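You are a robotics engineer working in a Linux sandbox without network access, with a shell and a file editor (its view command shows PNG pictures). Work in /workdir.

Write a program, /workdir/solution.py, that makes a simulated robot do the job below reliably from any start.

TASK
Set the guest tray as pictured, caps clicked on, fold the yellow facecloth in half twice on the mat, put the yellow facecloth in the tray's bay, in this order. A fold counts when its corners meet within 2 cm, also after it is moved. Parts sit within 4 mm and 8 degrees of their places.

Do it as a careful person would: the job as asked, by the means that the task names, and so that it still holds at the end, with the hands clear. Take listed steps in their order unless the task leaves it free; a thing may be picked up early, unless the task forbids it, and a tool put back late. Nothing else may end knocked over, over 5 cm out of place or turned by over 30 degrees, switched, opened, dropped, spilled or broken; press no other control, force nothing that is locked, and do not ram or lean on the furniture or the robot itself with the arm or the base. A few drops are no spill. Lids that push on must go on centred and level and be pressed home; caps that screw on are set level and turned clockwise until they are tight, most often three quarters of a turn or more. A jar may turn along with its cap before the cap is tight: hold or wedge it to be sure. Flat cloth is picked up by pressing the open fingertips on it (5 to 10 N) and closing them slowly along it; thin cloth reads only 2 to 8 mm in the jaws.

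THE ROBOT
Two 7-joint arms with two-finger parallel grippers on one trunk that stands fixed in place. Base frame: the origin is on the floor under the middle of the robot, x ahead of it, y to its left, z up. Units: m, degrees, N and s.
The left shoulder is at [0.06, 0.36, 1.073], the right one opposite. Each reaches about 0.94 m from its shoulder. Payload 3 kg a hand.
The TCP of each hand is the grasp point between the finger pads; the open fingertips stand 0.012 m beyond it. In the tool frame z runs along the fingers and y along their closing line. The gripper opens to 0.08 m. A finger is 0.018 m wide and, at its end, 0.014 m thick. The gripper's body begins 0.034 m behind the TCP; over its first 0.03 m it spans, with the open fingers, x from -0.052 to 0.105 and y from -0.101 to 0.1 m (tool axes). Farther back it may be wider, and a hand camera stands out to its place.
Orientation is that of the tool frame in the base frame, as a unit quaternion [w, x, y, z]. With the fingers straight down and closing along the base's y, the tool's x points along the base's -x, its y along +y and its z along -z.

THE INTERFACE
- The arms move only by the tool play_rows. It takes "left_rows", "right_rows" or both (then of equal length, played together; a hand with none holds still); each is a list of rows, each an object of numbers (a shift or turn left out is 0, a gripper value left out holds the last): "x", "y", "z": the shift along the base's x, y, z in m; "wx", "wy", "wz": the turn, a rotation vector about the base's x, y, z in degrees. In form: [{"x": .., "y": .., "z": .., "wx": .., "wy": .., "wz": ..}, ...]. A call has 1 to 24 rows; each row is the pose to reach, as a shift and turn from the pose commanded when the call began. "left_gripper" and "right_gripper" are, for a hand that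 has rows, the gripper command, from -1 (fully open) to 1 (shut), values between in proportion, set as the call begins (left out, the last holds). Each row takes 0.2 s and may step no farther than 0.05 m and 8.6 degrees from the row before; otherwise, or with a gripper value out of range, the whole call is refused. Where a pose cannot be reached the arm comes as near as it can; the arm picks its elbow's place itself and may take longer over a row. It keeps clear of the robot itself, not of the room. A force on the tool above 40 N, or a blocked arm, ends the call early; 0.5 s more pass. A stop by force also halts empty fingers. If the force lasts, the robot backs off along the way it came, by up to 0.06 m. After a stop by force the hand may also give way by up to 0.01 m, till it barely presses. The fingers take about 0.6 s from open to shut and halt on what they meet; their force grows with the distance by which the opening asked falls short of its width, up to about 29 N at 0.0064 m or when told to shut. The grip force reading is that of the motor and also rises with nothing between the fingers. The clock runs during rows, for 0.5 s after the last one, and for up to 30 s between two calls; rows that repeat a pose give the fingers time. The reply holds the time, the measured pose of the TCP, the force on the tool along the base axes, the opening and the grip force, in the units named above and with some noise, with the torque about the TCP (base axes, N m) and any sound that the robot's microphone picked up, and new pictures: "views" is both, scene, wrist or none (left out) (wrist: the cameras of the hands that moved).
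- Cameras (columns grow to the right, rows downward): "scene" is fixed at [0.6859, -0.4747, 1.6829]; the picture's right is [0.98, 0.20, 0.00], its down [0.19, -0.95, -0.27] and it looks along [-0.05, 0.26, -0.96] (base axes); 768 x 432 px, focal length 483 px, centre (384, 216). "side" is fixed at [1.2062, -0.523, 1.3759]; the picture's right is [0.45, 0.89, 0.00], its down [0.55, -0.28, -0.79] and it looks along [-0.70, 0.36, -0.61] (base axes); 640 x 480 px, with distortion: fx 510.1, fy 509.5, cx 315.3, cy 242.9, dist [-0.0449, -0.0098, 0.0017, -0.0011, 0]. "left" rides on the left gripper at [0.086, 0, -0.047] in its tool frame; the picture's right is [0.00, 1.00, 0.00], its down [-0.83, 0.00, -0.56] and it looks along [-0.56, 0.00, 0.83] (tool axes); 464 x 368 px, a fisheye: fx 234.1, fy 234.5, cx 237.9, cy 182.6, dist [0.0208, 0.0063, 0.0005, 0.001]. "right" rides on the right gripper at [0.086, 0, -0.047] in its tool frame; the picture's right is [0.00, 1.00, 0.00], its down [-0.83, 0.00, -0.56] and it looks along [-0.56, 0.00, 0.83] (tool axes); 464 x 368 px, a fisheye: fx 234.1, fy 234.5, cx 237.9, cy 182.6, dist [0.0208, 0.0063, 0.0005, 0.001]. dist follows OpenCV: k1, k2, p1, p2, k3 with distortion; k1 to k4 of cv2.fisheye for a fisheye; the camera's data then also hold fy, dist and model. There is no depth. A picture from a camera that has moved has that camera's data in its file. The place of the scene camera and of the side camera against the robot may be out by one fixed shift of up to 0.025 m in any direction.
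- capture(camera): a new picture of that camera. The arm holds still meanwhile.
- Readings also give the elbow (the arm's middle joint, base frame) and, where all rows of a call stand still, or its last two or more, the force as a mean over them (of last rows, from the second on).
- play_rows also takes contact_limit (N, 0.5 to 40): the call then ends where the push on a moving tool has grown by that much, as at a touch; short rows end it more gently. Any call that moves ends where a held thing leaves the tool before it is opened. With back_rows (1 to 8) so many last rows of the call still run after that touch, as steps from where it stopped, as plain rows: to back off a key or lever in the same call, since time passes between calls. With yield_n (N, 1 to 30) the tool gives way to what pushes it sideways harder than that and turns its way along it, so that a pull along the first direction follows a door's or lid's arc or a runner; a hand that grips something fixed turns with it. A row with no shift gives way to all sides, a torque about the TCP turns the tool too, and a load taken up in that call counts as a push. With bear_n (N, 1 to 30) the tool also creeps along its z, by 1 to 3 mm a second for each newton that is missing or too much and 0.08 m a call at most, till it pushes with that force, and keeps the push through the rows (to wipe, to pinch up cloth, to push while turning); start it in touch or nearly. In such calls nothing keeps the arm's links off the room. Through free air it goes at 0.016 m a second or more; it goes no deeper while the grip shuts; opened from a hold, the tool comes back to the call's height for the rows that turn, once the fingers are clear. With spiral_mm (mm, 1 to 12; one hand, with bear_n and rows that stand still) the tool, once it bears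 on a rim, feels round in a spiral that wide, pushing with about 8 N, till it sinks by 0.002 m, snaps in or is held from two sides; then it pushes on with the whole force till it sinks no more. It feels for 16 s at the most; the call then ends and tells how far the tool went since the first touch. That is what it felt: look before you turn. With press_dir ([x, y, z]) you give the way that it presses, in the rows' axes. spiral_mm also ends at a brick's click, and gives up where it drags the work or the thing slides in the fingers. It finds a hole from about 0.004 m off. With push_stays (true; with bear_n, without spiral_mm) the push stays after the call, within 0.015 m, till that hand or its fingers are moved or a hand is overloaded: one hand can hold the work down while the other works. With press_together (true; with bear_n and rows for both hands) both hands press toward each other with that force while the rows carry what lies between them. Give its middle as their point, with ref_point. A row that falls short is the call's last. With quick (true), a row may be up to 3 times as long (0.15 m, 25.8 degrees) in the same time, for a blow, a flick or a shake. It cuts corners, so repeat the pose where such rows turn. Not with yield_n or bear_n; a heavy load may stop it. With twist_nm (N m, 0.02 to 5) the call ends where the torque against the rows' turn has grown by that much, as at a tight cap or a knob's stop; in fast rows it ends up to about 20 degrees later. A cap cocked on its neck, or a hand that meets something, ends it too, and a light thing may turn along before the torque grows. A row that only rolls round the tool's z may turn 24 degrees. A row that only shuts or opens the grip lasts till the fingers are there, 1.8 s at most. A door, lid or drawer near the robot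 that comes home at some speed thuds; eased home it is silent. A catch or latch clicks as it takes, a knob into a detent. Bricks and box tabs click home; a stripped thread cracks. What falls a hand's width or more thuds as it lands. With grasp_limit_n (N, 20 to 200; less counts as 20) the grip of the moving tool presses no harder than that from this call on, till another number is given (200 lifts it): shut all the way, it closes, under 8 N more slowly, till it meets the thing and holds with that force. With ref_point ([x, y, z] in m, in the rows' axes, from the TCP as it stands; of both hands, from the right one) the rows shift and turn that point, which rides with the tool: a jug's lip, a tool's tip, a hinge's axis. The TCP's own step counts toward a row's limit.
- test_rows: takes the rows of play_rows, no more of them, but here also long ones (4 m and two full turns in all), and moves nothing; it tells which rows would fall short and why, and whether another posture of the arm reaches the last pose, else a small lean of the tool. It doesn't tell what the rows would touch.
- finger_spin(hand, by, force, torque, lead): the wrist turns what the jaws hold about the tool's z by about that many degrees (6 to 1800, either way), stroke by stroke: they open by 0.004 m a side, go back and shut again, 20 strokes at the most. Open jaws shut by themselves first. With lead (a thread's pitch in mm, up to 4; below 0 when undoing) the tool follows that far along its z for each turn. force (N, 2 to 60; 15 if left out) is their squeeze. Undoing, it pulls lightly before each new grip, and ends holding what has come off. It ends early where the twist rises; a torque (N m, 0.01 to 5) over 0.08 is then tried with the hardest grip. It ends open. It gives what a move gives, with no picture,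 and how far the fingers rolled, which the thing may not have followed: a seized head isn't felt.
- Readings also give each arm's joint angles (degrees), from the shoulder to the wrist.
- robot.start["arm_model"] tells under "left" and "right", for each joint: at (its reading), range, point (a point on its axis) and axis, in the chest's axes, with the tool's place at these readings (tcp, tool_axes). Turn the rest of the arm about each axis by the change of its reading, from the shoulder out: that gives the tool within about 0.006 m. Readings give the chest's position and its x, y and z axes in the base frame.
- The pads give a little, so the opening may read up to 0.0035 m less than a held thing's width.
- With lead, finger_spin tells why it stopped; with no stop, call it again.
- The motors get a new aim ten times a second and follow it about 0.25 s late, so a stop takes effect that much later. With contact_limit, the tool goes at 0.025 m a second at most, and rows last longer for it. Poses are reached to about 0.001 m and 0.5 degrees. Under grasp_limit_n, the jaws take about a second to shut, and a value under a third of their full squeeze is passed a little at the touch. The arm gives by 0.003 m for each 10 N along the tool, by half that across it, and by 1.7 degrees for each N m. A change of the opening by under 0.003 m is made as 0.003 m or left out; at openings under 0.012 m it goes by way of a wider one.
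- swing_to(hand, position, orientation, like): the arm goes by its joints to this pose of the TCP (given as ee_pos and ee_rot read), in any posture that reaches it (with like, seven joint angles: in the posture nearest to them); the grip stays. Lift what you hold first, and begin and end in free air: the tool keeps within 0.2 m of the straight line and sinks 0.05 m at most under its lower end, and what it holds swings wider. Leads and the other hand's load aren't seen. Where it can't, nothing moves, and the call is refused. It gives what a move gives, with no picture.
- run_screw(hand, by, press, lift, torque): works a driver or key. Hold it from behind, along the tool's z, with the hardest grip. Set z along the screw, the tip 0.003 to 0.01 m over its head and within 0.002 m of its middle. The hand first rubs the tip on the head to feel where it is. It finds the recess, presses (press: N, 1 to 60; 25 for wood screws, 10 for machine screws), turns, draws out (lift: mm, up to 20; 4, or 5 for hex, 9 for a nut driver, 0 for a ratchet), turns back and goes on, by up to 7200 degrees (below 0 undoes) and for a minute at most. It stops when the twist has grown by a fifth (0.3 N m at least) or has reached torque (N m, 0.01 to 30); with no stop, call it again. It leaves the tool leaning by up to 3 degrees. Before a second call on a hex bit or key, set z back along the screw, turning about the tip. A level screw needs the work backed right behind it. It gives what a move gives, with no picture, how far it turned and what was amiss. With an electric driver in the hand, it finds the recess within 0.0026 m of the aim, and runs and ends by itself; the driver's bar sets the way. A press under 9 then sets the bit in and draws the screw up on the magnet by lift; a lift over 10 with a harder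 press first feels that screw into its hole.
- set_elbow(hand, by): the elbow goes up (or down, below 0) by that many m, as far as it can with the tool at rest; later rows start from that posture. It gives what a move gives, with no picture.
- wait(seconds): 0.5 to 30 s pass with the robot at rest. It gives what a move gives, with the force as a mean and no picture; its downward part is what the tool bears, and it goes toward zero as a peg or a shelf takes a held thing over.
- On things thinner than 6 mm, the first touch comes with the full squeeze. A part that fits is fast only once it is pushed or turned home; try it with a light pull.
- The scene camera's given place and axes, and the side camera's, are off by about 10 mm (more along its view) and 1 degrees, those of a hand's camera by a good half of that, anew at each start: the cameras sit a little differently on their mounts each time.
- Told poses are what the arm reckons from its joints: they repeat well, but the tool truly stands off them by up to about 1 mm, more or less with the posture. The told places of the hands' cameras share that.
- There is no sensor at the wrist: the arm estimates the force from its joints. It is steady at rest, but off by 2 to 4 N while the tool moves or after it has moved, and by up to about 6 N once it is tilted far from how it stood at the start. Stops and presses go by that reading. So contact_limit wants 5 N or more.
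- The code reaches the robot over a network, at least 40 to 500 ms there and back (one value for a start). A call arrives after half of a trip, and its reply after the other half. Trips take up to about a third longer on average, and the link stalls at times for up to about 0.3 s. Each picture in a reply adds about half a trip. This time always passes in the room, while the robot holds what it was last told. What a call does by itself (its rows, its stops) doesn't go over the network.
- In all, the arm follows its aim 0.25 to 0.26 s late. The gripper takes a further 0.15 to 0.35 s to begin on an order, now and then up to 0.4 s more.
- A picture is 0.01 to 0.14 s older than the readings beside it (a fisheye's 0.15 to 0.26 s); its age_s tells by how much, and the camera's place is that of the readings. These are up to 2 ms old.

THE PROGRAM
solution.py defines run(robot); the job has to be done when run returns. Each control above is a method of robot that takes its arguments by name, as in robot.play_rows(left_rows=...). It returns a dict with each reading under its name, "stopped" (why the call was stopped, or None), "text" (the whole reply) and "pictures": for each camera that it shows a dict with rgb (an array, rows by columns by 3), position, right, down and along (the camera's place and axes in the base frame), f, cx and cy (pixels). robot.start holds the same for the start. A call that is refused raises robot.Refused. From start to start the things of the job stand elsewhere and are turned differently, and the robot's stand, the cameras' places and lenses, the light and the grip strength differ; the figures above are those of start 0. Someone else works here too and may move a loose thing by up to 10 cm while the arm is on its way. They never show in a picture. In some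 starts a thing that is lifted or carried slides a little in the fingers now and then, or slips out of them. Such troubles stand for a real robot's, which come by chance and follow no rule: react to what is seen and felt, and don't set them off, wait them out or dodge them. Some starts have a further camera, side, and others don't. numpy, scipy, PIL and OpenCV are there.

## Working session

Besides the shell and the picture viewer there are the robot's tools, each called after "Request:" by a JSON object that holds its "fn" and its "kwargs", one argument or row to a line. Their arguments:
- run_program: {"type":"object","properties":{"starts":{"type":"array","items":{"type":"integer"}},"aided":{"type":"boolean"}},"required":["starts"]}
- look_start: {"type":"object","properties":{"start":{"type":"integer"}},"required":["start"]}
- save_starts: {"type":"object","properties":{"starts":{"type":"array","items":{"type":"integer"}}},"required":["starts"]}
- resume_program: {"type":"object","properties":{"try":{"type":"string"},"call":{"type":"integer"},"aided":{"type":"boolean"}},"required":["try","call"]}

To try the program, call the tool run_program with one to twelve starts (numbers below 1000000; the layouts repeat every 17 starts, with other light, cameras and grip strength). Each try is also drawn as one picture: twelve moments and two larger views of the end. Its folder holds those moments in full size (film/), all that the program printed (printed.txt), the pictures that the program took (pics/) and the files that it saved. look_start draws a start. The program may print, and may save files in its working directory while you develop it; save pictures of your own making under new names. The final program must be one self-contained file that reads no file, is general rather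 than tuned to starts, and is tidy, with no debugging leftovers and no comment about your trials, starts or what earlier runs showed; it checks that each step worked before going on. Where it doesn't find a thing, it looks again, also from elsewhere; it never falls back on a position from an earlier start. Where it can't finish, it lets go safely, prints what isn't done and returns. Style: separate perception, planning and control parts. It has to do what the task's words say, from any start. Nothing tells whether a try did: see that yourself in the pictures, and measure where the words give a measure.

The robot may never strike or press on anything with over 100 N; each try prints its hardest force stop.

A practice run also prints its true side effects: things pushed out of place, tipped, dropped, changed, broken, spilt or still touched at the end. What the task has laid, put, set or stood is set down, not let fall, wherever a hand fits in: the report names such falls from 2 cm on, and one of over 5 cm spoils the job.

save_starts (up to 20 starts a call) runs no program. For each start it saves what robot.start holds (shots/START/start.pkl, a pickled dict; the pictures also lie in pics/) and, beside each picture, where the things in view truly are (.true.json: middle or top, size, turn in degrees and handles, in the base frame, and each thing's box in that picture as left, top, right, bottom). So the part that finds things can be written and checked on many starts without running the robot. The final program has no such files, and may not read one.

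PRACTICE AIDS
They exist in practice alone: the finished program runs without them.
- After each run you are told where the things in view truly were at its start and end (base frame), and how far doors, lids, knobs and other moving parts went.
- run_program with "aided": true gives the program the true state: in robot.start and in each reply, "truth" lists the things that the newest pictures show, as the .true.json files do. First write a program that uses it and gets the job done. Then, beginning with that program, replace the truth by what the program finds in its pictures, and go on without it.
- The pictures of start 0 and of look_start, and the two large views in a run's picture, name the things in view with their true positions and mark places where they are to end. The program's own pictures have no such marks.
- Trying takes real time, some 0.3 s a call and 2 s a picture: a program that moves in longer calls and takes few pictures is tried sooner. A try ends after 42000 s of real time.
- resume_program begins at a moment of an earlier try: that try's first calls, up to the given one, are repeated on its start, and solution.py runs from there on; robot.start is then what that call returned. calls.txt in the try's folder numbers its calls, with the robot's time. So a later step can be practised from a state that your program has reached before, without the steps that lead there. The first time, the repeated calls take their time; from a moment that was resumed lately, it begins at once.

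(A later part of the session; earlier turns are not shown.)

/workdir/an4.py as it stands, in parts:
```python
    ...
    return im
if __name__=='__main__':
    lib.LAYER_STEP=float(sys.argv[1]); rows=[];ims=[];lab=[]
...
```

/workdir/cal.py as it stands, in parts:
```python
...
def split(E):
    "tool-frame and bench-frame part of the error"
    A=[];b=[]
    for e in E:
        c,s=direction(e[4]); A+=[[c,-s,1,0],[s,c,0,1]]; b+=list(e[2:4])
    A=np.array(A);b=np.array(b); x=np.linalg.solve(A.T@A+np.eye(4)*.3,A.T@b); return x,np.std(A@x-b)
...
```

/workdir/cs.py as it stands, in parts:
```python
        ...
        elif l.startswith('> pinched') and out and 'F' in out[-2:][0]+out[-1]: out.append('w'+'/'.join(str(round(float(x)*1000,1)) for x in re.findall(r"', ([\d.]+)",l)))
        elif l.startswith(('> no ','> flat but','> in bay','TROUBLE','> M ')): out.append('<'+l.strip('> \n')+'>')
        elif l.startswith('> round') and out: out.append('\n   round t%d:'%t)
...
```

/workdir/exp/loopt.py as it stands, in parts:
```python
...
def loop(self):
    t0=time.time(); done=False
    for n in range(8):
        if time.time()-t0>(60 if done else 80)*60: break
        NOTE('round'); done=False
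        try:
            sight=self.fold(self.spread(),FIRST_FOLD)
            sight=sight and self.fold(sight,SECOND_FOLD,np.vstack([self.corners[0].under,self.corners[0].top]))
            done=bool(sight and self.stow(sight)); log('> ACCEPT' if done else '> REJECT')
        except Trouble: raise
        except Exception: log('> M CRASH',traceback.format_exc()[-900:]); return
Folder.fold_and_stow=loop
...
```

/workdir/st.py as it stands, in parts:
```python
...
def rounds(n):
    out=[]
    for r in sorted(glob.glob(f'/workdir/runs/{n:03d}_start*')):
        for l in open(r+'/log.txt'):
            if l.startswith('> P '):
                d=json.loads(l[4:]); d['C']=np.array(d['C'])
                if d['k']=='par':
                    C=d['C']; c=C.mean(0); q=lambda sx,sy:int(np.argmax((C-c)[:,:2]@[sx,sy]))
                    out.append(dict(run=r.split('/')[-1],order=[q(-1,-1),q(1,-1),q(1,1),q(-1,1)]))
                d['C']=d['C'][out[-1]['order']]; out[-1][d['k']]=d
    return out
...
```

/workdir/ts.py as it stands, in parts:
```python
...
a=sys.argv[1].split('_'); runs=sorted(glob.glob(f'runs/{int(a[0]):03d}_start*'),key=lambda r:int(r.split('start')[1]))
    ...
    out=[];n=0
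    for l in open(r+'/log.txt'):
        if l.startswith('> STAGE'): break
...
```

Request:
{"fn": "run_program", "kwargs": {
  "starts": [51,52,54,56,57,58,59,60,61,62,63,64],
  "aided": true
}}

```text
start 51: the program ran to its end; ended at 1901 s after 886 calls; force stops 0; side effects: none; picture: runs/042_start51/film.png
truly, at the start (base frame, m): soap dish middle [0.908, -0.235, 0.749], turned -1.0 degrees; soap rest middle [0.868, -0.304, 0.746], turned 9.0 degrees; guest soap middle [0.785, -0.288, 0.749], turned 75.0 degrees; cotton pot middle [0.824, -0.214, 0.763], turned -2.0 degrees; pot lid middle [0.716, -0.33, 0.749], turned -91.0 degrees; shampoo bottle middle [0.661, -0.209, 0.78], turned 4.0 degrees; lotion bottle middle [0.709, -0.258, 0.78], turned 7.0 degrees; shower gel bottle middle [0.71, -0.208, 0.78], turned 11.0 degrees; bath oil bottle middle [0.597, -0.219, 0.78], turned -13.0 degrees; bottle cap middle [0.565, -0.337, 0.748], turned 169.0 degrees; bottle cap middle [0.66, -0.311, 0.748], turned 43.0 degrees; bottle cap middle [0.614, -0.274, 0.748], turned -103.0 degrees; bottle cap middle [0.665, -0.265, 0.748], turned 0.0 degrees; yellow facecloth middle [0.431, -0.164, 0.771], its own corners [[0.386, -0.255, 0.753], [0.436, -0.189, 0.746], [0.484, -0.079, 0.812], [0.371, -0.232, 0.766]], 22% lying open; mat top [0.415, -0.164, 0.743], turned 0.0 degrees; tray's bay top [0.685, -0.084, 0.748], turned 0.0 degrees
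truly, at the end (base frame, m): soap dish middle [0.816, -0.125, 0.757], turned 0.0 degrees; soap rest middle [0.815, -0.126, 0.758], turned -180.0 degrees; guest soap middle [0.813, -0.126, 0.773], turned 178.0 degrees; cotton pot middle [0.899, -0.124, 0.771], turned 57.0 degrees; pot lid middle [0.899, -0.124, 0.796], turned -46.0 degrees; shampoo bottle middle [0.792, -0.035, 0.788], turned 82.0 degrees; lotion bottle middle [0.833, -0.035, 0.788], turned -53.0 degrees; shower gel bottle middle [0.873, -0.035, 0.788], turned -47.0 degrees; bath oil bottle middle [0.914, -0.034, 0.788], turned -73.0 degrees; bottle cap middle [0.792, -0.035, 0.825], turned 156.0 degrees; bottle cap middle [0.833, -0.035, 0.825], turned -47.0 degrees; bottle cap middle [0.873, -0.035, 0.825], turned -133.0 degrees; bottle cap middle [0.914, -0.034, 0.825], turned -29.0 degrees; yellow facecloth middle [0.352, -0.193, 0.749], its own corners [[0.294, -0.325, 0.759], [0.288, -0.07, 0.758], [0.301, -0.059, 0.751], [0.293, -0.317, 0.753]], 53% lying open; mat top [0.415, -0.164, 0.743], turned 0.0 degrees; tray's bay top [0.683, -0.086, 0.748], turned 0.0 degrees
The tray is set and the folded facecloth lies in its bay.

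start 52: the program ran to its end; ended at 2998 s after 1372 calls; force stops 2, the hardest at 50 N; side effects: none; picture: runs/042_start52/film.png
truly, at the start (base frame, m): soap dish middle [0.916, -0.172, 0.749], turned -9.0 degrees; soap rest middle [0.934, -0.256, 0.746], turned -64.0 degrees; guest soap middle [0.855, -0.261, 0.749], turned 109.0 degrees; cotton pot middle [0.837, -0.192, 0.763], turned 2.0 degrees; pot lid middle [0.76, -0.238, 0.749], turned 2.0 degrees; shampoo bottle middle [0.662, -0.165, 0.78], turned 179.0 degrees; lotion bottle middle [0.717, -0.167, 0.78], turned 4.0 degrees; shower gel bottle middle [0.766, -0.16, 0.78], turned -1.0 degrees; bath oil bottle middle [0.61, -0.183, 0.78], turned -10.0 degrees; bottle cap middle [0.611, -0.236, 0.748], turned -6.0 degrees; bottle cap middle [0.612, -0.289, 0.748], turned 44.0 degrees; bottle cap middle [0.661, -0.263, 0.748], turned 104.0 degrees; bottle cap middle [0.676, -0.216, 0.748], turned -1.0 degrees; yellow facecloth middle [0.384, -0.094, 0.77], its own corners [[0.31, -0.173, 0.752], [0.38, -0.127, 0.746], [0.474, -0.008, 0.764], [0.31, -0.131, 0.767]], 23% lying open; mat top [0.415, -0.114, 0.743], turned 0.0 degrees; tray's bay top [0.685, -0.034, 0.748], turned 0.0 degrees
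truly, at the end (base frame, m): soap dish middle [0.816, -0.074, 0.757], turned 0.0 degrees; soap rest middle [0.817, -0.074, 0.758], turned 0.0 degrees; guest soap middle [0.817, -0.073, 0.773], turned -180.0 degrees; cotton pot middle [0.9, -0.074, 0.771], turned 18.0 degrees; pot lid middle [0.9, -0.074, 0.796], turned 17.0 degrees; shampoo bottle middle [0.793, 0.016, 0.788], turned -131.0 degrees; lotion bottle middle [0.942, 0.096, 0.755], turned -149.0 degrees; shower gel bottle middle [0.874, 0.016, 0.788], turned 28.0 degrees; bath oil bottle middle [0.915, 0.016, 0.788], turned -76.0 degrees; bottle cap middle [0.793, 0.016, 0.825], turned -20.0 degrees; bottle cap middle [0.607, -0.287, 0.748], turned 55.0 degrees; bottle cap middle [0.874, 0.016, 0.825], turned 73.0 degrees; bottle cap middle [0.915, 0.016, 0.825], turned -31.0 degrees; yellow facecloth middle [0.37, -0.217, 0.757], its own corners [[0.314, -0.287, 0.757], [0.323, -0.283, 0.751], [0.307, -0.273, 0.746], [0.313, -0.272, 0.765]], 27% lying open; mat top [0.415, -0.114, 0.743], turned 0.0 degrees; tray's bay top [0.683, -0.034, 0.748], turned 0.0 degrees
Not done: put the pink bottle in its place; put the pink cap in its place.

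start 54: the program ran to its end; ended at 2985 s after 1459 calls; force stops 1, the hardest at 40 N; side effects: none; picture: runs/042_start54/film.png
truly, at the start (base frame, m): soap dish middle [0.785, -0.522, 0.749], turned -44.0 degrees; soap rest middle [0.737, -0.594, 0.746], turned -69.0 degrees; guest soap middle [0.668, -0.521, 0.749], turned -111.0 degrees; cotton pot middle [0.701, -0.444, 0.763], turned -42.0 degrees; pot lid middle [0.615, -0.469, 0.749], turned -46.0 degrees; shampoo bottle middle [0.57, -0.332, 0.78], turned -26.0 degrees; lotion bottle middle [0.578, -0.514, 0.78], turned 15.0 degrees; shower gel bottle middle [0.625, -0.381, 0.78], turned 12.0 degrees; bath oil bottle middle [0.543, -0.278, 0.78], turned 112.0 degrees; bottle cap middle [0.546, -0.464, 0.748], turned 38.0 degrees; bottle cap middle [0.556, -0.409, 0.748], turned 10.0 degrees; bottle cap middle [0.523, -0.371, 0.748], turned 15.0 degrees; bottle cap middle [0.453, -0.363, 0.748], turned -175.0 degrees; yellow facecloth middle [0.491, -0.085, 0.767], its own corners [[0.397, -0.123, 0.752], [0.478, -0.105, 0.746], [0.609, -0.163, 0.757], [0.404, -0.081, 0.766]], 29% lying open; mat top [0.46, -0.126, 0.743], turned -45.0 degrees; tray's bay top [0.708, -0.26, 0.748], turned -45.0 degrees
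truly, at the end (base frame, m): soap dish middle [0.772, -0.38, 0.757], turned -45.0 degrees; soap rest middle [0.772, -0.381, 0.758], turned -45.0 degrees; guest soap middle [0.772, -0.379, 0.773], turned -46.0 degrees; cotton pot middle [0.831, -0.438, 0.771], turned -31.0 degrees; pot lid middle [0.831, -0.437, 0.796], turned -17.0 degrees; shampoo bottle middle [0.818, -0.299, 0.788], turned -25.0 degrees; lotion bottle middle [0.847, -0.327, 0.788], turned 120.0 degrees; shower gel bottle middle [0.876, -0.356, 0.788], turned 102.0 degrees; bath oil bottle middle [0.905, -0.385, 0.788], turned -173.0 degrees; bottle cap middle [0.818, -0.299, 0.825], turned 115.0 degrees; bottle cap middle [0.847, -0.327, 0.825], turned 116.0 degrees; bottle cap middle [0.876, -0.356, 0.825], turned 74.0 degrees; bottle cap middle [0.905, -0.385, 0.825], turned -115.0 degrees; yellow facecloth middle [0.714, -0.261, 0.761], its own corners [[0.718, -0.181, 0.769], [0.718, -0.175, 0.755], [0.701, -0.177, 0.758], [0.699, -0.175, 0.767]], 28% lying open; mat top [0.46, -0.126, 0.743], turned -45.0 degrees; tray's bay top [0.705, -0.257, 0.748], turned -45.0 degrees
The tray is set and the folded facecloth lies in its bay.

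start 56: the program ran to its end; ended at 3848 s after 1937 calls; force stops 4, the hardest at 50 N; side effects: none; picture: runs/042_start56/film.png
truly, at the start (base frame, m): soap dish middle [0.928, -0.237, 0.749], turned -3.0 degrees; soap rest middle [0.92, -0.325, 0.746], turned 112.0 degrees; guest soap middle [0.816, -0.331, 0.749], turned -179.0 degrees; cotton pot middle [0.828, -0.22, 0.763], turned 13.0 degrees; pot lid middle [0.749, -0.285, 0.749], turned -1.0 degrees; shampoo bottle middle [0.607, -0.262, 0.78], turned 10.0 degrees; lotion bottle middle [0.689, -0.276, 0.78], turned -13.0 degrees; shower gel bottle middle [0.701, -0.213, 0.78], turned -26.0 degrees; bath oil bottle middle [0.61, -0.33, 0.78], turned -73.0 degrees; bottle cap middle [0.736, -0.353, 0.748], turned -131.0 degrees; bottle cap middle [0.667, -0.353, 0.748], turned 30.0 degrees; bottle cap middle [0.626, -0.204, 0.748], turned 24.0 degrees; bottle cap middle [0.816, -0.281, 0.748], turned -102.0 degrees; yellow facecloth middle [0.401, -0.178, 0.767], its own corners [[0.374, -0.273, 0.752], [0.408, -0.199, 0.746], [0.527, -0.147, 0.783], [0.346, -0.246, 0.758]], 28% lying open; mat top [0.415, -0.164, 0.743], turned 0.0 degrees; tray's bay top [0.685, -0.084, 0.748], turned 0.0 degrees
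truly, at the end (base frame, m): soap dish middle [0.816, -0.125, 0.757], turned 0.0 degrees; soap rest middle [0.816, -0.124, 0.758], turned -180.0 degrees; guest soap middle [0.817, -0.124, 0.773], turned 180.0 degrees; cotton pot middle [0.899, -0.124, 0.771], turned 29.0 degrees; pot lid middle [0.899, -0.124, 0.796], turned 14.0 degrees; shampoo bottle middle [0.792, -0.036, 0.788], turned 40.0 degrees; lotion bottle middle [0.833, -0.036, 0.788], turned 66.0 degrees; shower gel bottle middle [0.701, -0.187, 0.78], turned -10.0 degrees; bath oil bottle middle [0.914, -0.034, 0.788], turned -36.0 degrees; bottle cap middle [0.792, -0.036, 0.825], turned 75.0 degrees; bottle cap middle [0.833, -0.036, 0.825], turned -15.0 degrees; bottle cap middle [0.636, -0.227, 0.748], turned 18.0 degrees; bottle cap middle [0.914, -0.034, 0.825], turned -89.0 degrees; yellow facecloth middle [0.371, -0.266, 0.757], its own corners [[0.308, -0.319, 0.746], [0.313, -0.304, 0.752], [0.314, -0.332, 0.746], [0.311, -0.319, 0.763]], 27% lying open; mat top [0.415, -0.164, 0.743], turned 0.0 degrees; tray's bay top [0.683, -0.086, 0.748], turned 0.0 degrees
Not done: put the cream bottle in its place; put the cream cap in its place.

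start 57: the program ran to its end; ended at 2500 s after 1227 calls; force stops 1, the hardest at 40 N; side effects: none; picture: runs/042_start57/film.png
truly, at the start (base frame, m): soap dish middle [0.778, -0.537, 0.749], turned -50.0 degrees; soap rest middle [0.718, -0.573, 0.746], turned -50.0 degrees; guest soap middle [0.639, -0.544, 0.749], turned -153.0 degrees; cotton pot middle [0.639, -0.454, 0.763], turned -47.0 degrees; pot lid middle [0.578, -0.481, 0.749], turned -44.0 degrees; shampoo bottle middle [0.569, -0.298, 0.78], turned -43.0 degrees; lotion bottle middle [0.495, -0.389, 0.78], turned 110.0 degrees; shower gel bottle middle [0.717, -0.461, 0.78], turned 113.0 degrees; bath oil bottle middle [0.611, -0.343, 0.78], turned -127.0 degrees; bottle cap middle [0.412, -0.349, 0.748], turned -36.0 degrees; bottle cap middle [0.555, -0.433, 0.748], turned 37.0 degrees; bottle cap middle [0.544, -0.349, 0.748], turned -26.0 degrees; bottle cap middle [0.673, -0.413, 0.748], turned 31.0 degrees; yellow facecloth middle [0.51, -0.127, 0.768], its own corners [[0.41, -0.138, 0.753], [0.494, -0.141, 0.746], [0.622, -0.227, 0.767], [0.418, -0.107, 0.77]], 30% lying open; mat top [0.46, -0.126, 0.743], turned -45.0 degrees; tray's bay top [0.708, -0.26, 0.748], turned -45.0 degrees
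truly, at the end (base frame, m): soap dish middle [0.774, -0.382, 0.757], turned -45.0 degrees; soap rest middle [0.775, -0.382, 0.758], turned -45.0 degrees; guest soap middle [0.774, -0.383, 0.773], turned 135.0 degrees; cotton pot middle [0.833, -0.44, 0.771], turned -33.0 degrees; pot lid middle [0.833, -0.44, 0.796], turned -16.0 degrees; shampoo bottle middle [0.82, -0.301, 0.788], turned -58.0 degrees; lotion bottle middle [0.849, -0.329, 0.788], turned -160.0 degrees; shower gel bottle middle [0.878, -0.358, 0.788], turned -144.0 degrees; bath oil bottle middle [0.907, -0.386, 0.788], turned -37.0 degrees; bottle cap middle [0.82, -0.301, 0.825], turned 27.0 degrees; bottle cap middle [0.849, -0.329, 0.825], turned 59.0 degrees; bottle cap middle [0.878, -0.358, 0.825], turned 32.0 degrees; bottle cap middle [0.907, -0.386, 0.825], turned 121.0 degrees; yellow facecloth middle [0.719, -0.276, 0.763], its own corners [[0.723, -0.191, 0.751], [0.72, -0.206, 0.756], [0.716, -0.189, 0.754], [0.726, -0.198, 0.765]], 26% lying open; mat top [0.46, -0.126, 0.743], turned -45.0 degrees; tray's bay top [0.707, -0.259, 0.748], turned -45.0 degrees
The tray is set and the folded facecloth lies in its bay.

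start 58: the program ran to its end; ended at 2588 s after 1250 calls; force stops 1, the hardest at 40 N; side effects: none; picture: runs/042_start58/film.png
truly, at the start (base frame, m): soap dish middle [0.927, -0.186, 0.749], turned 8.0 degrees; soap rest middle [0.918, -0.256, 0.746], turned -8.0 degrees; guest soap middle [0.831, -0.278, 0.749], turned 89.0 degrees; cotton pot middle [0.83, -0.194, 0.763], turned -12.0 degrees; pot lid middle [0.742, -0.232, 0.749], turned -174.0 degrees; shampoo bottle middle [0.645, -0.166, 0.78], turned 20.0 degrees; lotion bottle middle [0.734, -0.159, 0.78], turned 1.0 degrees; shower gel bottle middle [0.913, -0.318, 0.78], turned 134.0 degrees; bath oil bottle middle [0.587, -0.2, 0.78], turned -5.0 degrees; bottle cap middle [0.637, -0.233, 0.748], turned 42.0 degrees; bottle cap middle [0.742, -0.301, 0.748], turned 41.0 degrees; bottle cap middle [0.556, -0.288, 0.748], turned -52.0 degrees; bottle cap middle [0.686, -0.263, 0.748], turned 98.0 degrees; yellow facecloth middle [0.416, -0.127, 0.766], its own corners [[0.391, -0.224, 0.754], [0.424, -0.148, 0.746], [0.547, -0.079, 0.774], [0.363, -0.201, 0.757]], 30% lying open; mat top [0.415, -0.114, 0.743], turned 0.0 degrees; tray's bay top [0.685, -0.034, 0.748], turned 0.0 degrees
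truly, at the end (base frame, m): soap dish middle [0.815, -0.074, 0.757], turned -180.0 degrees; soap rest middle [0.815, -0.075, 0.758], turned 0.0 degrees; guest soap middle [0.817, -0.074, 0.773], turned 180.0 degrees; cotton pot middle [0.899, -0.073, 0.771], turned 13.0 degrees; pot lid middle [0.899, -0.073, 0.796], turned -145.0 degrees; shampoo bottle middle [0.791, 0.016, 0.788], turned 50.0 degrees; lotion bottle middle [0.832, 0.017, 0.788], turned -59.0 degrees; shower gel bottle middle [0.873, 0.017, 0.788], turned 45.0 degrees; bath oil bottle middle [0.913, 0.018, 0.788], turned -65.0 degrees; bottle cap middle [0.791, 0.016, 0.825], turned 56.0 degrees; bottle cap middle [0.832, 0.017, 0.825], turned 24.0 degrees; bottle cap middle [0.873, 0.017, 0.825], turned -78.0 degrees; bottle cap middle [0.913, 0.018, 0.825], turned 68.0 degrees; yellow facecloth middle [0.691, -0.03, 0.761], its own corners [[0.637, 0.028, 0.771], [0.627, 0.031, 0.763], [0.627, 0.022, 0.758], [0.628, 0.03, 0.751]], 26% lying open; mat top [0.415, -0.114, 0.743], turned 0.0 degrees; tray's bay top [0.682, -0.034, 0.748], turned 0.0 degrees
The tray is set and the folded facecloth lies in its bay.

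start 59: the program ran to its end; ended at 2800 s after 1407 calls; force stops 1, the hardest at 40 N; side effects: none; picture: runs/042_start59/film.png
truly, at the start (base frame, m): soap dish middle [0.907, -0.134, 0.749], turned -1.0 degrees; soap rest middle [0.908, -0.224, 0.746], turned -84.0 degrees; guest soap middle [0.831, -0.225, 0.749], turned 119.0 degrees; cotton pot middle [0.804, -0.12, 0.763], turned 24.0 degrees; pot lid middle [0.732, -0.173, 0.749], turned 171.0 degrees; shampoo bottle middle [0.645, -0.113, 0.78], turned 8.0 degrees; lotion bottle middle [0.742, -0.108, 0.78], turned 13.0 degrees; shower gel bottle middle [0.741, -0.242, 0.78], turned -7.0 degrees; bath oil bottle middle [0.595, -0.103, 0.78], turned 1.0 degrees; bottle cap middle [0.583, -0.243, 0.748], turned 132.0 degrees; bottle cap middle [0.668, -0.178, 0.748], turned -15.0 degrees; bottle cap middle [0.584, -0.17, 0.748], turned 151.0 degrees; bottle cap middle [0.67, -0.232, 0.748], turned -81.0 degrees; yellow facecloth middle [0.386, -0.041, 0.765], its own corners [[0.3, -0.092, 0.752], [0.378, -0.061, 0.746], [0.521, -0.095, 0.764], [0.295, -0.06, 0.759]], 31% lying open; mat top [0.415, -0.064, 0.743], turned 0.0 degrees; tray's bay top [0.685, 0.016, 0.748], turned 0.0 degrees
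truly, at the end (base frame, m): soap dish middle [0.817, -0.024, 0.757], turned 0.0 degrees; soap rest middle [0.817, -0.025, 0.758], turned 0.0 degrees; guest soap middle [0.816, -0.023, 0.773], turned 180.0 degrees; cotton pot middle [0.9, -0.024, 0.771], turned 56.0 degrees; pot lid middle [0.9, -0.024, 0.796], turned -159.0 degrees; shampoo bottle middle [0.792, 0.065, 0.788], turned 69.0 degrees; lotion bottle middle [0.833, 0.065, 0.788], turned 163.0 degrees; shower gel bottle middle [0.873, 0.065, 0.788], turned -64.0 degrees; bath oil bottle middle [0.914, 0.066, 0.788], turned 105.0 degrees; bottle cap middle [0.792, 0.065, 0.825], turned -135.0 degrees; bottle cap middle [0.833, 0.065, 0.825], turned -29.0 degrees; bottle cap middle [0.873, 0.065, 0.825], turned 177.0 degrees; bottle cap middle [0.914, 0.066, 0.825], turned 8.0 degrees; yellow facecloth middle [0.678, 0.023, 0.762], its own corners [[0.607, 0.075, 0.762], [0.616, 0.077, 0.77], [0.612, 0.081, 0.753], [0.612, 0.066, 0.757]], 26% lying open; mat top [0.415, -0.064, 0.743], turned 0.0 degrees; tray's bay top [0.683, 0.015, 0.748], turned 0.0 degrees
The tray is set and the folded facecloth lies in its bay.

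start 60: the program ran to its end; ended at 2784 s after 1274 calls; force stops 0; side effects: none; picture: runs/042_start60/film.png
truly, at the start (base frame, m): soap dish middle [0.819, -0.462, 0.749], turned -41.0 degrees; soap rest middle [0.785, -0.536, 0.746], turned -25.0 degrees; guest soap middle [0.726, -0.433, 0.749], turned 52.0 degrees; cotton pot middle [0.785, -0.378, 0.763], turned -48.0 degrees; pot lid middle [0.67, -0.383, 0.749], turned -51.0 degrees; shampoo bottle middle [0.653, -0.245, 0.78], turned -59.0 degrees; lotion bottle middle [0.612, -0.344, 0.78], turned -114.0 degrees; shower gel bottle middle [0.699, -0.278, 0.78], turned -42.0 degrees; bath oil bottle middle [0.658, -0.312, 0.78], turned -54.0 degrees; bottle cap middle [0.58, -0.289, 0.748], turned -26.0 degrees; bottle cap middle [0.523, -0.321, 0.748], turned -112.0 degrees; bottle cap middle [0.562, -0.364, 0.748], turned -154.0 degrees; bottle cap middle [0.683, -0.472, 0.748], turned 129.0 degrees; yellow facecloth middle [0.478, -0.055, 0.765], its own corners [[0.387, -0.092, 0.755], [0.467, -0.075, 0.746], [0.606, -0.125, 0.758], [0.385, -0.063, 0.759]], 32% lying open; mat top [0.531, -0.056, 0.743], turned -45.0 degrees; tray's bay top [0.778, -0.19, 0.748], turned -45.0 degrees
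truly, at the end (base frame, m): soap dish middle [0.842, -0.308, 0.757], turned -45.0 degrees; soap rest middle [0.841, -0.308, 0.758], turned -45.0 degrees; guest soap middle [0.842, -0.309, 0.773], turned 136.0 degrees; cotton pot middle [0.902, -0.367, 0.771], turned -49.0 degrees; pot lid middle [0.902, -0.367, 0.796], turned -37.0 degrees; shampoo bottle middle [0.889, -0.227, 0.788], turned -89.0 degrees; lotion bottle middle [0.917, -0.256, 0.788], turned -22.0 degrees; shower gel bottle middle [0.947, -0.285, 0.788], turned 49.0 degrees; bath oil bottle middle [0.975, -0.313, 0.788], turned 37.0 degrees; bottle cap middle [0.889, -0.227, 0.825], turned 21.0 degrees; bottle cap middle [0.917, -0.256, 0.825], turned -94.0 degrees; bottle cap middle [0.947, -0.285, 0.825], turned -90.0 degrees; bottle cap middle [0.975, -0.313, 0.825], turned -154.0 degrees; yellow facecloth middle [0.777, -0.193, 0.761], its own corners [[0.783, -0.111, 0.77], [0.762, -0.108, 0.763], [0.765, -0.114, 0.757], [0.782, -0.106, 0.752]], 28% lying open; mat top [0.531, -0.056, 0.743], turned -45.0 degrees; tray's bay top [0.776, -0.186, 0.748], turned -45.0 degrees
The tray is set and the folded facecloth lies in its bay.

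start 61: the program ran to its end; ended at 2664 s after 1341 calls; force stops 0; side effects: none; picture: runs/042_start61/film.png
truly, at the start (base frame, m): soap dish middle [0.785, -0.54, 0.749], turned -28.0 degrees; soap rest middle [0.709, -0.569, 0.746], turned -51.0 degrees; guest soap middle [0.65, -0.53, 0.749], turned 49.0 degrees; cotton pot middle [0.708, -0.468, 0.763], turned -50.0 degrees; pot lid middle [0.607, -0.436, 0.749], turned -140.0 degrees; shampoo bottle middle [0.671, -0.412, 0.78], turned -172.0 degrees; lotion bottle middle [0.589, -0.36, 0.78], turned 161.0 degrees; shower gel bottle middle [0.526, -0.41, 0.78], turned 56.0 degrees; bath oil bottle middle [0.522, -0.312, 0.78], turned -43.0 degrees; bottle cap middle [0.497, -0.358, 0.748], turned -68.0 degrees; bottle cap middle [0.464, -0.403, 0.748], turned -127.0 degrees; bottle cap middle [0.583, -0.492, 0.748], turned -13.0 degrees; bottle cap middle [0.433, -0.373, 0.748], turned 131.0 degrees; yellow facecloth middle [0.483, -0.068, 0.77], its own corners [[0.386, -0.066, 0.753], [0.464, -0.079, 0.746], [0.552, -0.185, 0.766], [0.406, -0.038, 0.755]], 27% lying open; mat top [0.46, -0.126, 0.743], turned -45.0 degrees; tray's bay top [0.708, -0.26, 0.748], turned -45.0 degrees
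truly, at the end (base frame, m): soap dish middle [0.772, -0.381, 0.757], turned -45.0 degrees; soap rest middle [0.772, -0.382, 0.758], turned -45.0 degrees; guest soap middle [0.771, -0.38, 0.773], turned 135.0 degrees; cotton pot middle [0.831, -0.438, 0.771], turned -34.0 degrees; pot lid middle [0.83, -0.438, 0.796], turned -91.0 degrees; shampoo bottle middle [0.818, -0.299, 0.788], turned -168.0 degrees; lotion bottle middle [0.848, -0.327, 0.788], turned -110.0 degrees; shower gel bottle middle [0.877, -0.356, 0.788], turned 147.0 degrees; bath oil bottle middle [0.906, -0.385, 0.788], turned 47.0 degrees; bottle cap middle [0.818, -0.299, 0.825], turned -5.0 degrees; bottle cap middle [0.848, -0.327, 0.825], turned -22.0 degrees; bottle cap middle [0.877, -0.356, 0.825], turned 62.0 degrees; bottle cap middle [0.906, -0.385, 0.825], turned -170.0 degrees; yellow facecloth middle [0.33, -0.156, 0.755], its own corners [[0.259, -0.138, 0.746], [0.258, -0.149, 0.748], [0.235, -0.158, 0.745], [0.238, -0.154, 0.754]], 30% lying open; mat top [0.46, -0.126, 0.743], turned -45.0 degrees; tray's bay top [0.706, -0.258, 0.748], turned -45.0 degrees
The tray is set and the folded facecloth lies in its bay.

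start 62: the program ran to its end; ended at 3026 s after 1293 calls; force stops 0; side effects: none; picture: runs/042_start62/film.png
truly, at the start (base frame, m): soap dish middle [0.851, -0.455, 0.749], turned -37.0 degrees; soap rest middle [0.797, -0.507, 0.746], turned -47.0 degrees; guest soap middle [0.683, -0.457, 0.749], turned 61.0 degrees; cotton pot middle [0.756, -0.42, 0.763], turned -57.0 degrees; pot lid middle [0.637, -0.379, 0.749], turned -46.0 degrees; shampoo bottle middle [0.665, -0.256, 0.78], turned -45.0 degrees; lotion bottle middle [0.798, -0.611, 0.78], turned 15.0 degrees; shower gel bottle middle [0.569, -0.34, 0.78], turned -176.0 degrees; bath oil bottle middle [0.629, -0.209, 0.78], turned -49.0 degrees; bottle cap middle [0.716, -0.359, 0.748], turned -64.0 degrees; bottle cap middle [0.603, -0.293, 0.748], turned -65.0 degrees; bottle cap middle [0.513, -0.286, 0.748], turned 51.0 degrees; bottle cap middle [0.7, -0.286, 0.748], turned 129.0 degrees; yellow facecloth middle [0.555, -0.036, 0.767], its own corners [[0.457, -0.011, 0.753], [0.535, -0.047, 0.746], [0.598, -0.161, 0.779], [0.483, 0.016, 0.757]], 27% lying open; mat top [0.531, -0.056, 0.743], turned -45.0 degrees; tray's bay top [0.778, -0.19, 0.748], turned -45.0 degrees
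truly, at the end (base frame, m): soap dish middle [0.845, -0.311, 0.757], turned -45.0 degrees; soap rest middle [0.846, -0.311, 0.758], turned -45.0 degrees; guest soap middle [0.845, -0.312, 0.773], turned 135.0 degrees; cotton pot middle [0.903, -0.369, 0.771], turned -56.0 degrees; pot lid middle [0.903, -0.368, 0.796], turned -32.0 degrees; shampoo bottle middle [0.891, -0.23, 0.788], turned -46.0 degrees; lotion bottle middle [0.92, -0.258, 0.788], turned 121.0 degrees; shower gel bottle middle [0.949, -0.288, 0.788], turned -86.0 degrees; bath oil bottle middle [0.977, -0.316, 0.788], turned 23.0 degrees; bottle cap middle [0.891, -0.23, 0.825], turned -19.0 degrees; bottle cap middle [0.92, -0.258, 0.825], turned -5.0 degrees; bottle cap middle [0.949, -0.288, 0.825], turned 96.0 degrees; bottle cap middle [0.977, -0.316, 0.825], turned -175.0 degrees; yellow facecloth middle [0.785, -0.198, 0.762], its own corners [[0.787, -0.11, 0.751], [0.79, -0.118, 0.771], [0.774, -0.112, 0.763], [0.779, -0.115, 0.757]], 26% lying open; mat top [0.531, -0.056, 0.743], turned -45.0 degrees; tray's bay top [0.778, -0.188, 0.748], turned -45.0 degrees
The tray is set and the folded facecloth lies in its bay.

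start 63: the program ran to its end; ended at 2640 s after 1176 calls; force stops 0; side effects: none; picture: runs/042_start63/film.png
truly, at the start (base frame, m): soap dish middle [0.848, -0.473, 0.749], turned -42.0 degrees; soap rest middle [0.792, -0.531, 0.746], turned 59.0 degrees; guest soap middle [0.708, -0.455, 0.749], turned 44.0 degrees; cotton pot middle [0.795, -0.394, 0.763], turned -36.0 degrees; pot lid middle [0.654, -0.411, 0.749], turned -40.0 degrees; shampoo bottle middle [0.679, -0.277, 0.78], turned -71.0 degrees; lotion bottle middle [0.605, -0.356, 0.78], turned -52.0 degrees; shower gel bottle middle [0.738, -0.36, 0.78], turned -112.0 degrees; bath oil bottle middle [0.643, -0.227, 0.78], turned -51.0 degrees; bottle cap middle [0.73, -0.502, 0.748], turned 173.0 degrees; bottle cap middle [0.508, -0.288, 0.748], turned -154.0 degrees; bottle cap middle [0.604, -0.283, 0.748], turned -38.0 degrees; bottle cap middle [0.542, -0.322, 0.748], turned 73.0 degrees; yellow facecloth middle [0.553, -0.014, 0.765], its own corners [[0.454, -0.014, 0.753], [0.535, -0.028, 0.746], [0.646, -0.125, 0.749], [0.464, 0.011, 0.766]], 31% lying open; mat top [0.531, -0.056, 0.743], turned -45.0 degrees; tray's bay top [0.778, -0.19, 0.748], turned -45.0 degrees
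truly, at the end (base frame, m): soap dish middle [0.843, -0.311, 0.757], turned -45.0 degrees; soap rest middle [0.844, -0.311, 0.758], turned 135.0 degrees; guest soap middle [0.844, -0.311, 0.773], turned 134.0 degrees; cotton pot middle [0.904, -0.369, 0.771], turned -34.0 degrees; pot lid middle [0.904, -0.369, 0.796], turned -21.0 degrees; shampoo bottle middle [0.891, -0.229, 0.788], turned -71.0 degrees; lotion bottle middle [0.92, -0.258, 0.788], turned 39.0 degrees; shower gel bottle middle [0.949, -0.287, 0.788], turned 7.0 degrees; bath oil bottle middle [0.978, -0.315, 0.788], turned 25.0 degrees; bottle cap middle [0.891, -0.229, 0.825], turned -174.0 degrees; bottle cap middle [0.92, -0.258, 0.825], turned -139.0 degrees; bottle cap middle [0.949, -0.287, 0.825], turned 6.0 degrees; bottle cap middle [0.978, -0.315, 0.825], turned 133.0 degrees; yellow facecloth middle [0.784, -0.191, 0.762], its own corners [[0.791, -0.105, 0.751], [0.782, -0.103, 0.755], [0.786, -0.109, 0.762], [0.79, -0.111, 0.77]], 27% lying open; mat top [0.531, -0.056, 0.743], turned -45.0 degrees; tray's bay top [0.778, -0.188, 0.748], turned -45.0 degrees
The tray is set and the folded facecloth lies in its bay.

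start 64: the program ran to its end; ended at 3086 s after 1250 calls; force stops 2, the hardest at 40 N; side effects: none; picture: runs/042_start64/film.png
truly, at the start (base frame, m): soap dish middle [0.866, -0.468, 0.749], turned -54.0 degrees; soap rest middle [0.823, -0.522, 0.746], turned -49.0 degrees; guest soap middle [0.726, -0.448, 0.749], turned 145.0 degrees; cotton pot middle [0.792, -0.395, 0.763], turned -139.0 degrees; pot lid middle [0.701, -0.333, 0.749], turned 101.0 degrees; shampoo bottle middle [0.646, -0.25, 0.78], turned -51.0 degrees; lotion bottle middle [0.798, -0.616, 0.78], turned 112.0 degrees; shower gel bottle middle [0.571, -0.292, 0.78], turned -10.0 degrees; bath oil bottle middle [0.496, -0.298, 0.78], turned -167.0 degrees; bottle cap middle [0.563, -0.361, 0.748], turned 44.0 degrees; bottle cap middle [0.611, -0.336, 0.748], turned 144.0 degrees; bottle cap middle [0.65, -0.446, 0.748], turned -52.0 degrees; bottle cap middle [0.63, -0.386, 0.748], turned -73.0 degrees; yellow facecloth middle [0.51, -0.086, 0.766], its own corners [[0.41, -0.091, 0.757], [0.492, -0.101, 0.746], [0.613, -0.194, 0.757], [0.423, -0.063, 0.765]], 30% lying open; mat top [0.531, -0.056, 0.743], turned -45.0 degrees; tray's bay top [0.778, -0.19, 0.748], turned -45.0 degrees
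truly, at the end (base frame, m): soap dish middle [0.841, -0.31, 0.757], turned -45.0 degrees; soap rest middle [0.842, -0.31, 0.758], turned 134.0 degrees; guest soap middle [0.843, -0.309, 0.773], turned 136.0 degrees; cotton pot middle [0.901, -0.367, 0.771], turned -139.0 degrees; pot lid middle [0.902, -0.366, 0.796], turned 117.0 degrees; shampoo bottle middle [0.888, -0.227, 0.788], turned -36.0 degrees; lotion bottle middle [0.917, -0.256, 0.788], turned -144.0 degrees; shower gel bottle middle [0.947, -0.285, 0.788], turned 65.0 degrees; bath oil bottle middle [0.975, -0.313, 0.788], turned -91.0 degrees; bottle cap middle [0.888, -0.227, 0.825], turned 104.0 degrees; bottle cap middle [0.917, -0.256, 0.825], turned -171.0 degrees; bottle cap middle [0.947, -0.285, 0.825], turned 8.0 degrees; bottle cap middle [0.975, -0.313, 0.825], turned -13.0 degrees; yellow facecloth middle [0.779, -0.195, 0.763], its own corners [[0.773, -0.112, 0.765], [0.768, -0.116, 0.771], [0.771, -0.11, 0.751], [0.764, -0.117, 0.757]], 25% lying open; mat top [0.531, -0.056, 0.743], turned -45.0 degrees; tray's bay top [0.775, -0.186, 0.748], turned -45.0 degrees
The tray is set and the folded facecloth lies in its bay.
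```

```bash
cd /workdir && cat > lp.py <<'E'
"lp.py RUN [starts]: table of closed-loop cloth rounds"
import sys,glob,json,numpy as np
I=lambda a:','.join('%d'%round(x) for x in np.ravel(a))
def rounds(n):
    out=[]
    for r in sorted(glob.glob(f'/workdir/runs/{n:03d}_start*')):
        for l in open(r+'/log.txt'):
            if l.startswith('> round'): out.append(dict(run=r.split('/')[-1],ev=[],end='',order=None,looks=0,notes=[]))
            elif l.startswith('> look '): out[-1]['looks']+=1
            elif l.startswith(('> ACCEPT','> REJECT')): out[-1]['end']=l[2]
            elif l.startswith(('> no ','> flat but','> M CRASH')) and out and out[-1]['run'] in r: out[-1]['notes'].append(l[2:].strip())
            elif l.startswith('> in bay'): out[-1]['bay']=np.array(l[8:].replace('[',' ').replace(']',' ').split(),float)[[0,3,1,4]]*1000
            elif l.startswith('> slide'): out[-1]['ev'][-1].setdefault('slides',[]).append(np.array(l[9:l.index(']')].split(),float)*1000)
            elif l.startswith('> P '):
                d=json.loads(l[4:]); R=out[-1]
                if d['C']:
                    C=np.array(d['C'])
                    if R['order'] is None: R['order']=[int(np.argmax((C-C.mean(0))[:,:2]@q)) for q in((-1,-1),(1,-1),(1,1),(-1,1))]
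                    d['C']=C[R['order']]
                R['ev'].append(d)
    return out
def uv(d):
    D=d['C'][1:,:2]-d['C'][0,:2]; w=np.radians(d['way']); return D@[np.cos(w),np.sin(w)],D@[-np.sin(w),np.cos(w)]
def f1(d): C=d['C']; return np.r_[C[0,:2]-C[1,:2],C[3,:2]-C[2,:2]]
def mx(d):
    if d['k']=='F1': return np.linalg.norm(f1(d).reshape(2,2),axis=1).max()
    C=d['C'][:,:2]; return np.linalg.norm(C[:,None]-C,axis=2).max()
if __name__=='__main__':
    long='v' in sys.argv
    for R in rounds(int(sys.argv[1])):
        if [a for a in sys.argv[2:] if a.isdigit()] and R['run'][9:] not in sys.argv[2:]: continue
        s=R['run'][9:]+' L%d'%R['looks']; k=''
        for d in R['ev']:
            if d['k']=='B': continue
            if d['k']!=k: k=d['k']; s+=' |'+k[1]
            if d['C'] is None: s+=' '+I([max(c['gap'] for c in d['cs'])] if d['ok'] else [])
            else: s+=' '+((I(f1(d)) if k=='F1' else '%s/%s'%tuple(map(I,uv(d))))+'=')*long+'%d'%round(mx(d))+('(%d)'%round(max(c['gap'] for c in d['cs'])) if 'e' in sys.argv and d['ok'] else '')
            s+='X'*(not d['ok'])
        print(s,R['end'],I(R.get('bay',[])),*R['notes'][:2])
E
python lp.py 42; python ts.py 42_52,56 | cut -c1-900
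```

```text
51 L6 |1 12X R 
51 L4 |1 14X R 
51 L3 |1 8X R 
51 L3 |1 19X R 
51 L3 |1 17X R 
51 L3 |1 17X R 
51 L3 |1 16X R 
51 L3 |1 17X R 
52 L6 |1 21 11 |2 19 17 |3 19 18 R 
52 L5 |1 12 |2 19 17 |3 22 16 A -72,67,-67,69
52 L6 |1 15 8 |2 19 21 R 
52 L5 |1 15 8 |2 17 17 |3 34 25 20 22 R 
52 L7 |1 17 9 |2 23 21 19 R 
54 L3 |1 8 |2 21 19 R 
54 L4 |1 14 |2 20 20 18 R 
54 L4 |1 243X R 
54 L2 |1 14 |2 16 13 |3 14 A -56,80,-68,68
54 L9 |1 15 11 |2 20 16 |3 19 15 A -70,65,-76,66
54 L5 |1 22 16 |2 16 17 |3 31 21 21 R 
54 L6 |1 14 |2 14 12 |3 19 21 20 R 
56 L4 |1 14 |2 23 16 16 |3 23 22 21 R 
56 L5 |1 16 8 |2 32 25 27 R 
56 L8 |1 19 7 |2 41 31 31 R 
56 L5 |1 17 12 |2 39 35 35 R 
56 L9 |1 14 |2 36 21 18 R 
56 L5 |1 17 13 |2 41 24 28 28 R 
57 L6 |1 16 14 |2 23 25 24 R 
57 L8 |1 8 |2 39 33 33 R 
57 L10 |1 16 15 |2 17 15 |3 23 17 R 
57 L5 |1 12 |2 29 17 17 17 |3 21 17 R 
58 L6 |1 21 15 |2 25 18 19 R 
58 L6 |1 20 12 |2 20 22 18 R 
58 L5 |1 34 16 11 |2 28 22 21 R 
58 L5 |1 11 |2 18 13 |3 18 12 A -64,77,-80,69
58 L4 |1 13 |2 24 25 R 
58 L3 |1 17 12 |2 19 12 |3 12 A -54,81,-61,70
59 L4 |1 23 12 |2 25 22 22 R 
59 L8 |1 11 |2 19 21 20 R 
59 L9 |1 21 12 |2 13 |3 25 25 21 R 
59 L5 |1 13 |2 22 25 R 
59 L5 |1 36 20 20 16 |2 17 14 |3 16 15 A -75,64,-57,76
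60 L6 |1 15 14 |2 16 16 |3 15 A -53,82,-79,64
60 L6 |1 25 12 |2 16 |3 22 21 R 
60 L5 |1 16 11 |2 17 16 |3 13 A -57,80,-76,69
60 L4 |1 18 8X R 
60 L3 |1 15 13 |2 22 21 20 R 
60 L5 |1 13 |2 20 17 |3 24 26 21 R 
61 L4 |1 19 8X R 
61 L3 |1 250X R 
61 L2 |1 16 14 |2 27X R 
61 L5 |1 19 14X R 
61 L3 |1 16 13 |2 22 24X R 
61 L5 |1 9 |2 42 29 31 33 R 
61 L9 |1 8 |2 18 17 |3 22X R 
61 L4 |1 23 14 |2 31X R 
62 L3 |1 14 |2 27 20 R 
62 L9 |1 25 16 |2 19 15 |3 19 17 R 
62 L5 |1 33 16 16 10 |2 26 27 27 R 
62 L4 |1 25 15 |2 20 15 |3 31 28 23 22 R 
62 L6 |1 14 |2 13 14 |3 17 R 
63 L4 |1 16 9 |2 16 16 |3 18 18 R 
63 L4 |1 15 14 |2 11 |3 37 11 A -83,58,-82,68
63 L6 |1 12 |2 18 16 |3 15 14 A -64,71,-69,66
63 L6 |1 12 |2 17 15 |3 18 17 R 
63 L4 |1 16 13 |2 16 14 |3 16 11 A -62,80,-73,68
64 L5 |1 13 |2 18 16 |3 13 A -61,76,-77,69
64 L6 |1 15 12 |2 18 16 |3 23 19 R 
64 L3 |1 14 |2 14 |3 18 18 R 
64 L4 |1 8 |2 21 21 18 |3 16 16 R 
64 L4 |1 13 |2 19 20 R 
64 L6 |1 12 |2 16 12 |3 10 A -56,80,-74,68
start52  tB:16s0 pB[lost#88][DROP#88]<tumbled pink bottle 0.9800 [0.442 0.115 0.015] 91><no move pink bottle><tumbled pink bottle 0.9700 [0.442 0.115 0.015] 90> cB:1 oB:1 tC:2 cC:2 oC:2 pot~ dish~ dish[lost#205][DROP#205]<tumbled soap dish 1.0000 [ 0.231 -0.077 -0.001] 0> dish[lost#222][DROP#222]<tumbled soap dish 0.9900 [ 0.149 -0.067  0.002] 4> dish<tumbled soap dish 0.9900 [ 0.149 -0.067  0.002] 4> dish{stay 31%,2.2}:4s0 soap~<no move soap rest><tumbled soap rest 0.9500 [ 0.518 -0.143 -0.   ] 2> pot:10s1 lid:1 rest~ rest[moved rest#325] rest:15s9 soap:0(91%,0.5)<no move pink bottle><tumbled pink bottle 0.9900 [0.442 0.115 0.016] 91><no move pink bottle><tumbled pink bottle 1.0000 [0.442 0.115 0.015] 91>
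start56 [lost#46] tB:1 pB[lost#98][DROP#98]<tumbled pink bottle 0.9100 [ 0.136 -0.07   0.019] 94> pB~[moved cC#121]<tumbled pink bottle 0.9900 [0.333 0.036 0.016] 90> pB~<tumbled pink bottle 0.9900 [0.331 0.06  0.015] 91> pB~<tumbled pink bottle 0.9900 [0.321 0.075 0.015] 90> cB~ pB~[reach#184]<tumbled pink bottle 0.8800 [ 0.355  0.022 -0.002] 1> pB{stay 15%,2.1}:0 cB~ cB~ cB~ cB~ cB~ cB~ cB~ cB~ cB~ cB~<no move cream bottle><tumbled cream bottle 0.8900 [ 0.281 -0.017 -0.002] 0> oB:1 tC<tumbled teal cap 0.9900 [ 0.27  -0.13   0.017] 175> tC~[lost#350][DROP#350]<tumbled teal cap 0.7300 [ 0.213 -0.096  0.017] 170> tC~ tC~<tumbled teal cap 0.7400 [ 0.214 -0.096  0.017] 174> tC~ tC~<tumbled teal cap 0.9300 [ 0.193 -0.135  0.011] 86> tC~<tumbled teal cap 0.9600 [ 0.19  -0.138  0.016] 176> tC~<tumbled teal cap 0.9600 [ 0.212 -0.145  0.012] 88> tC~<tumbled teal cap 0.9700 [ 0.206 -0.144 -0.   ]
```

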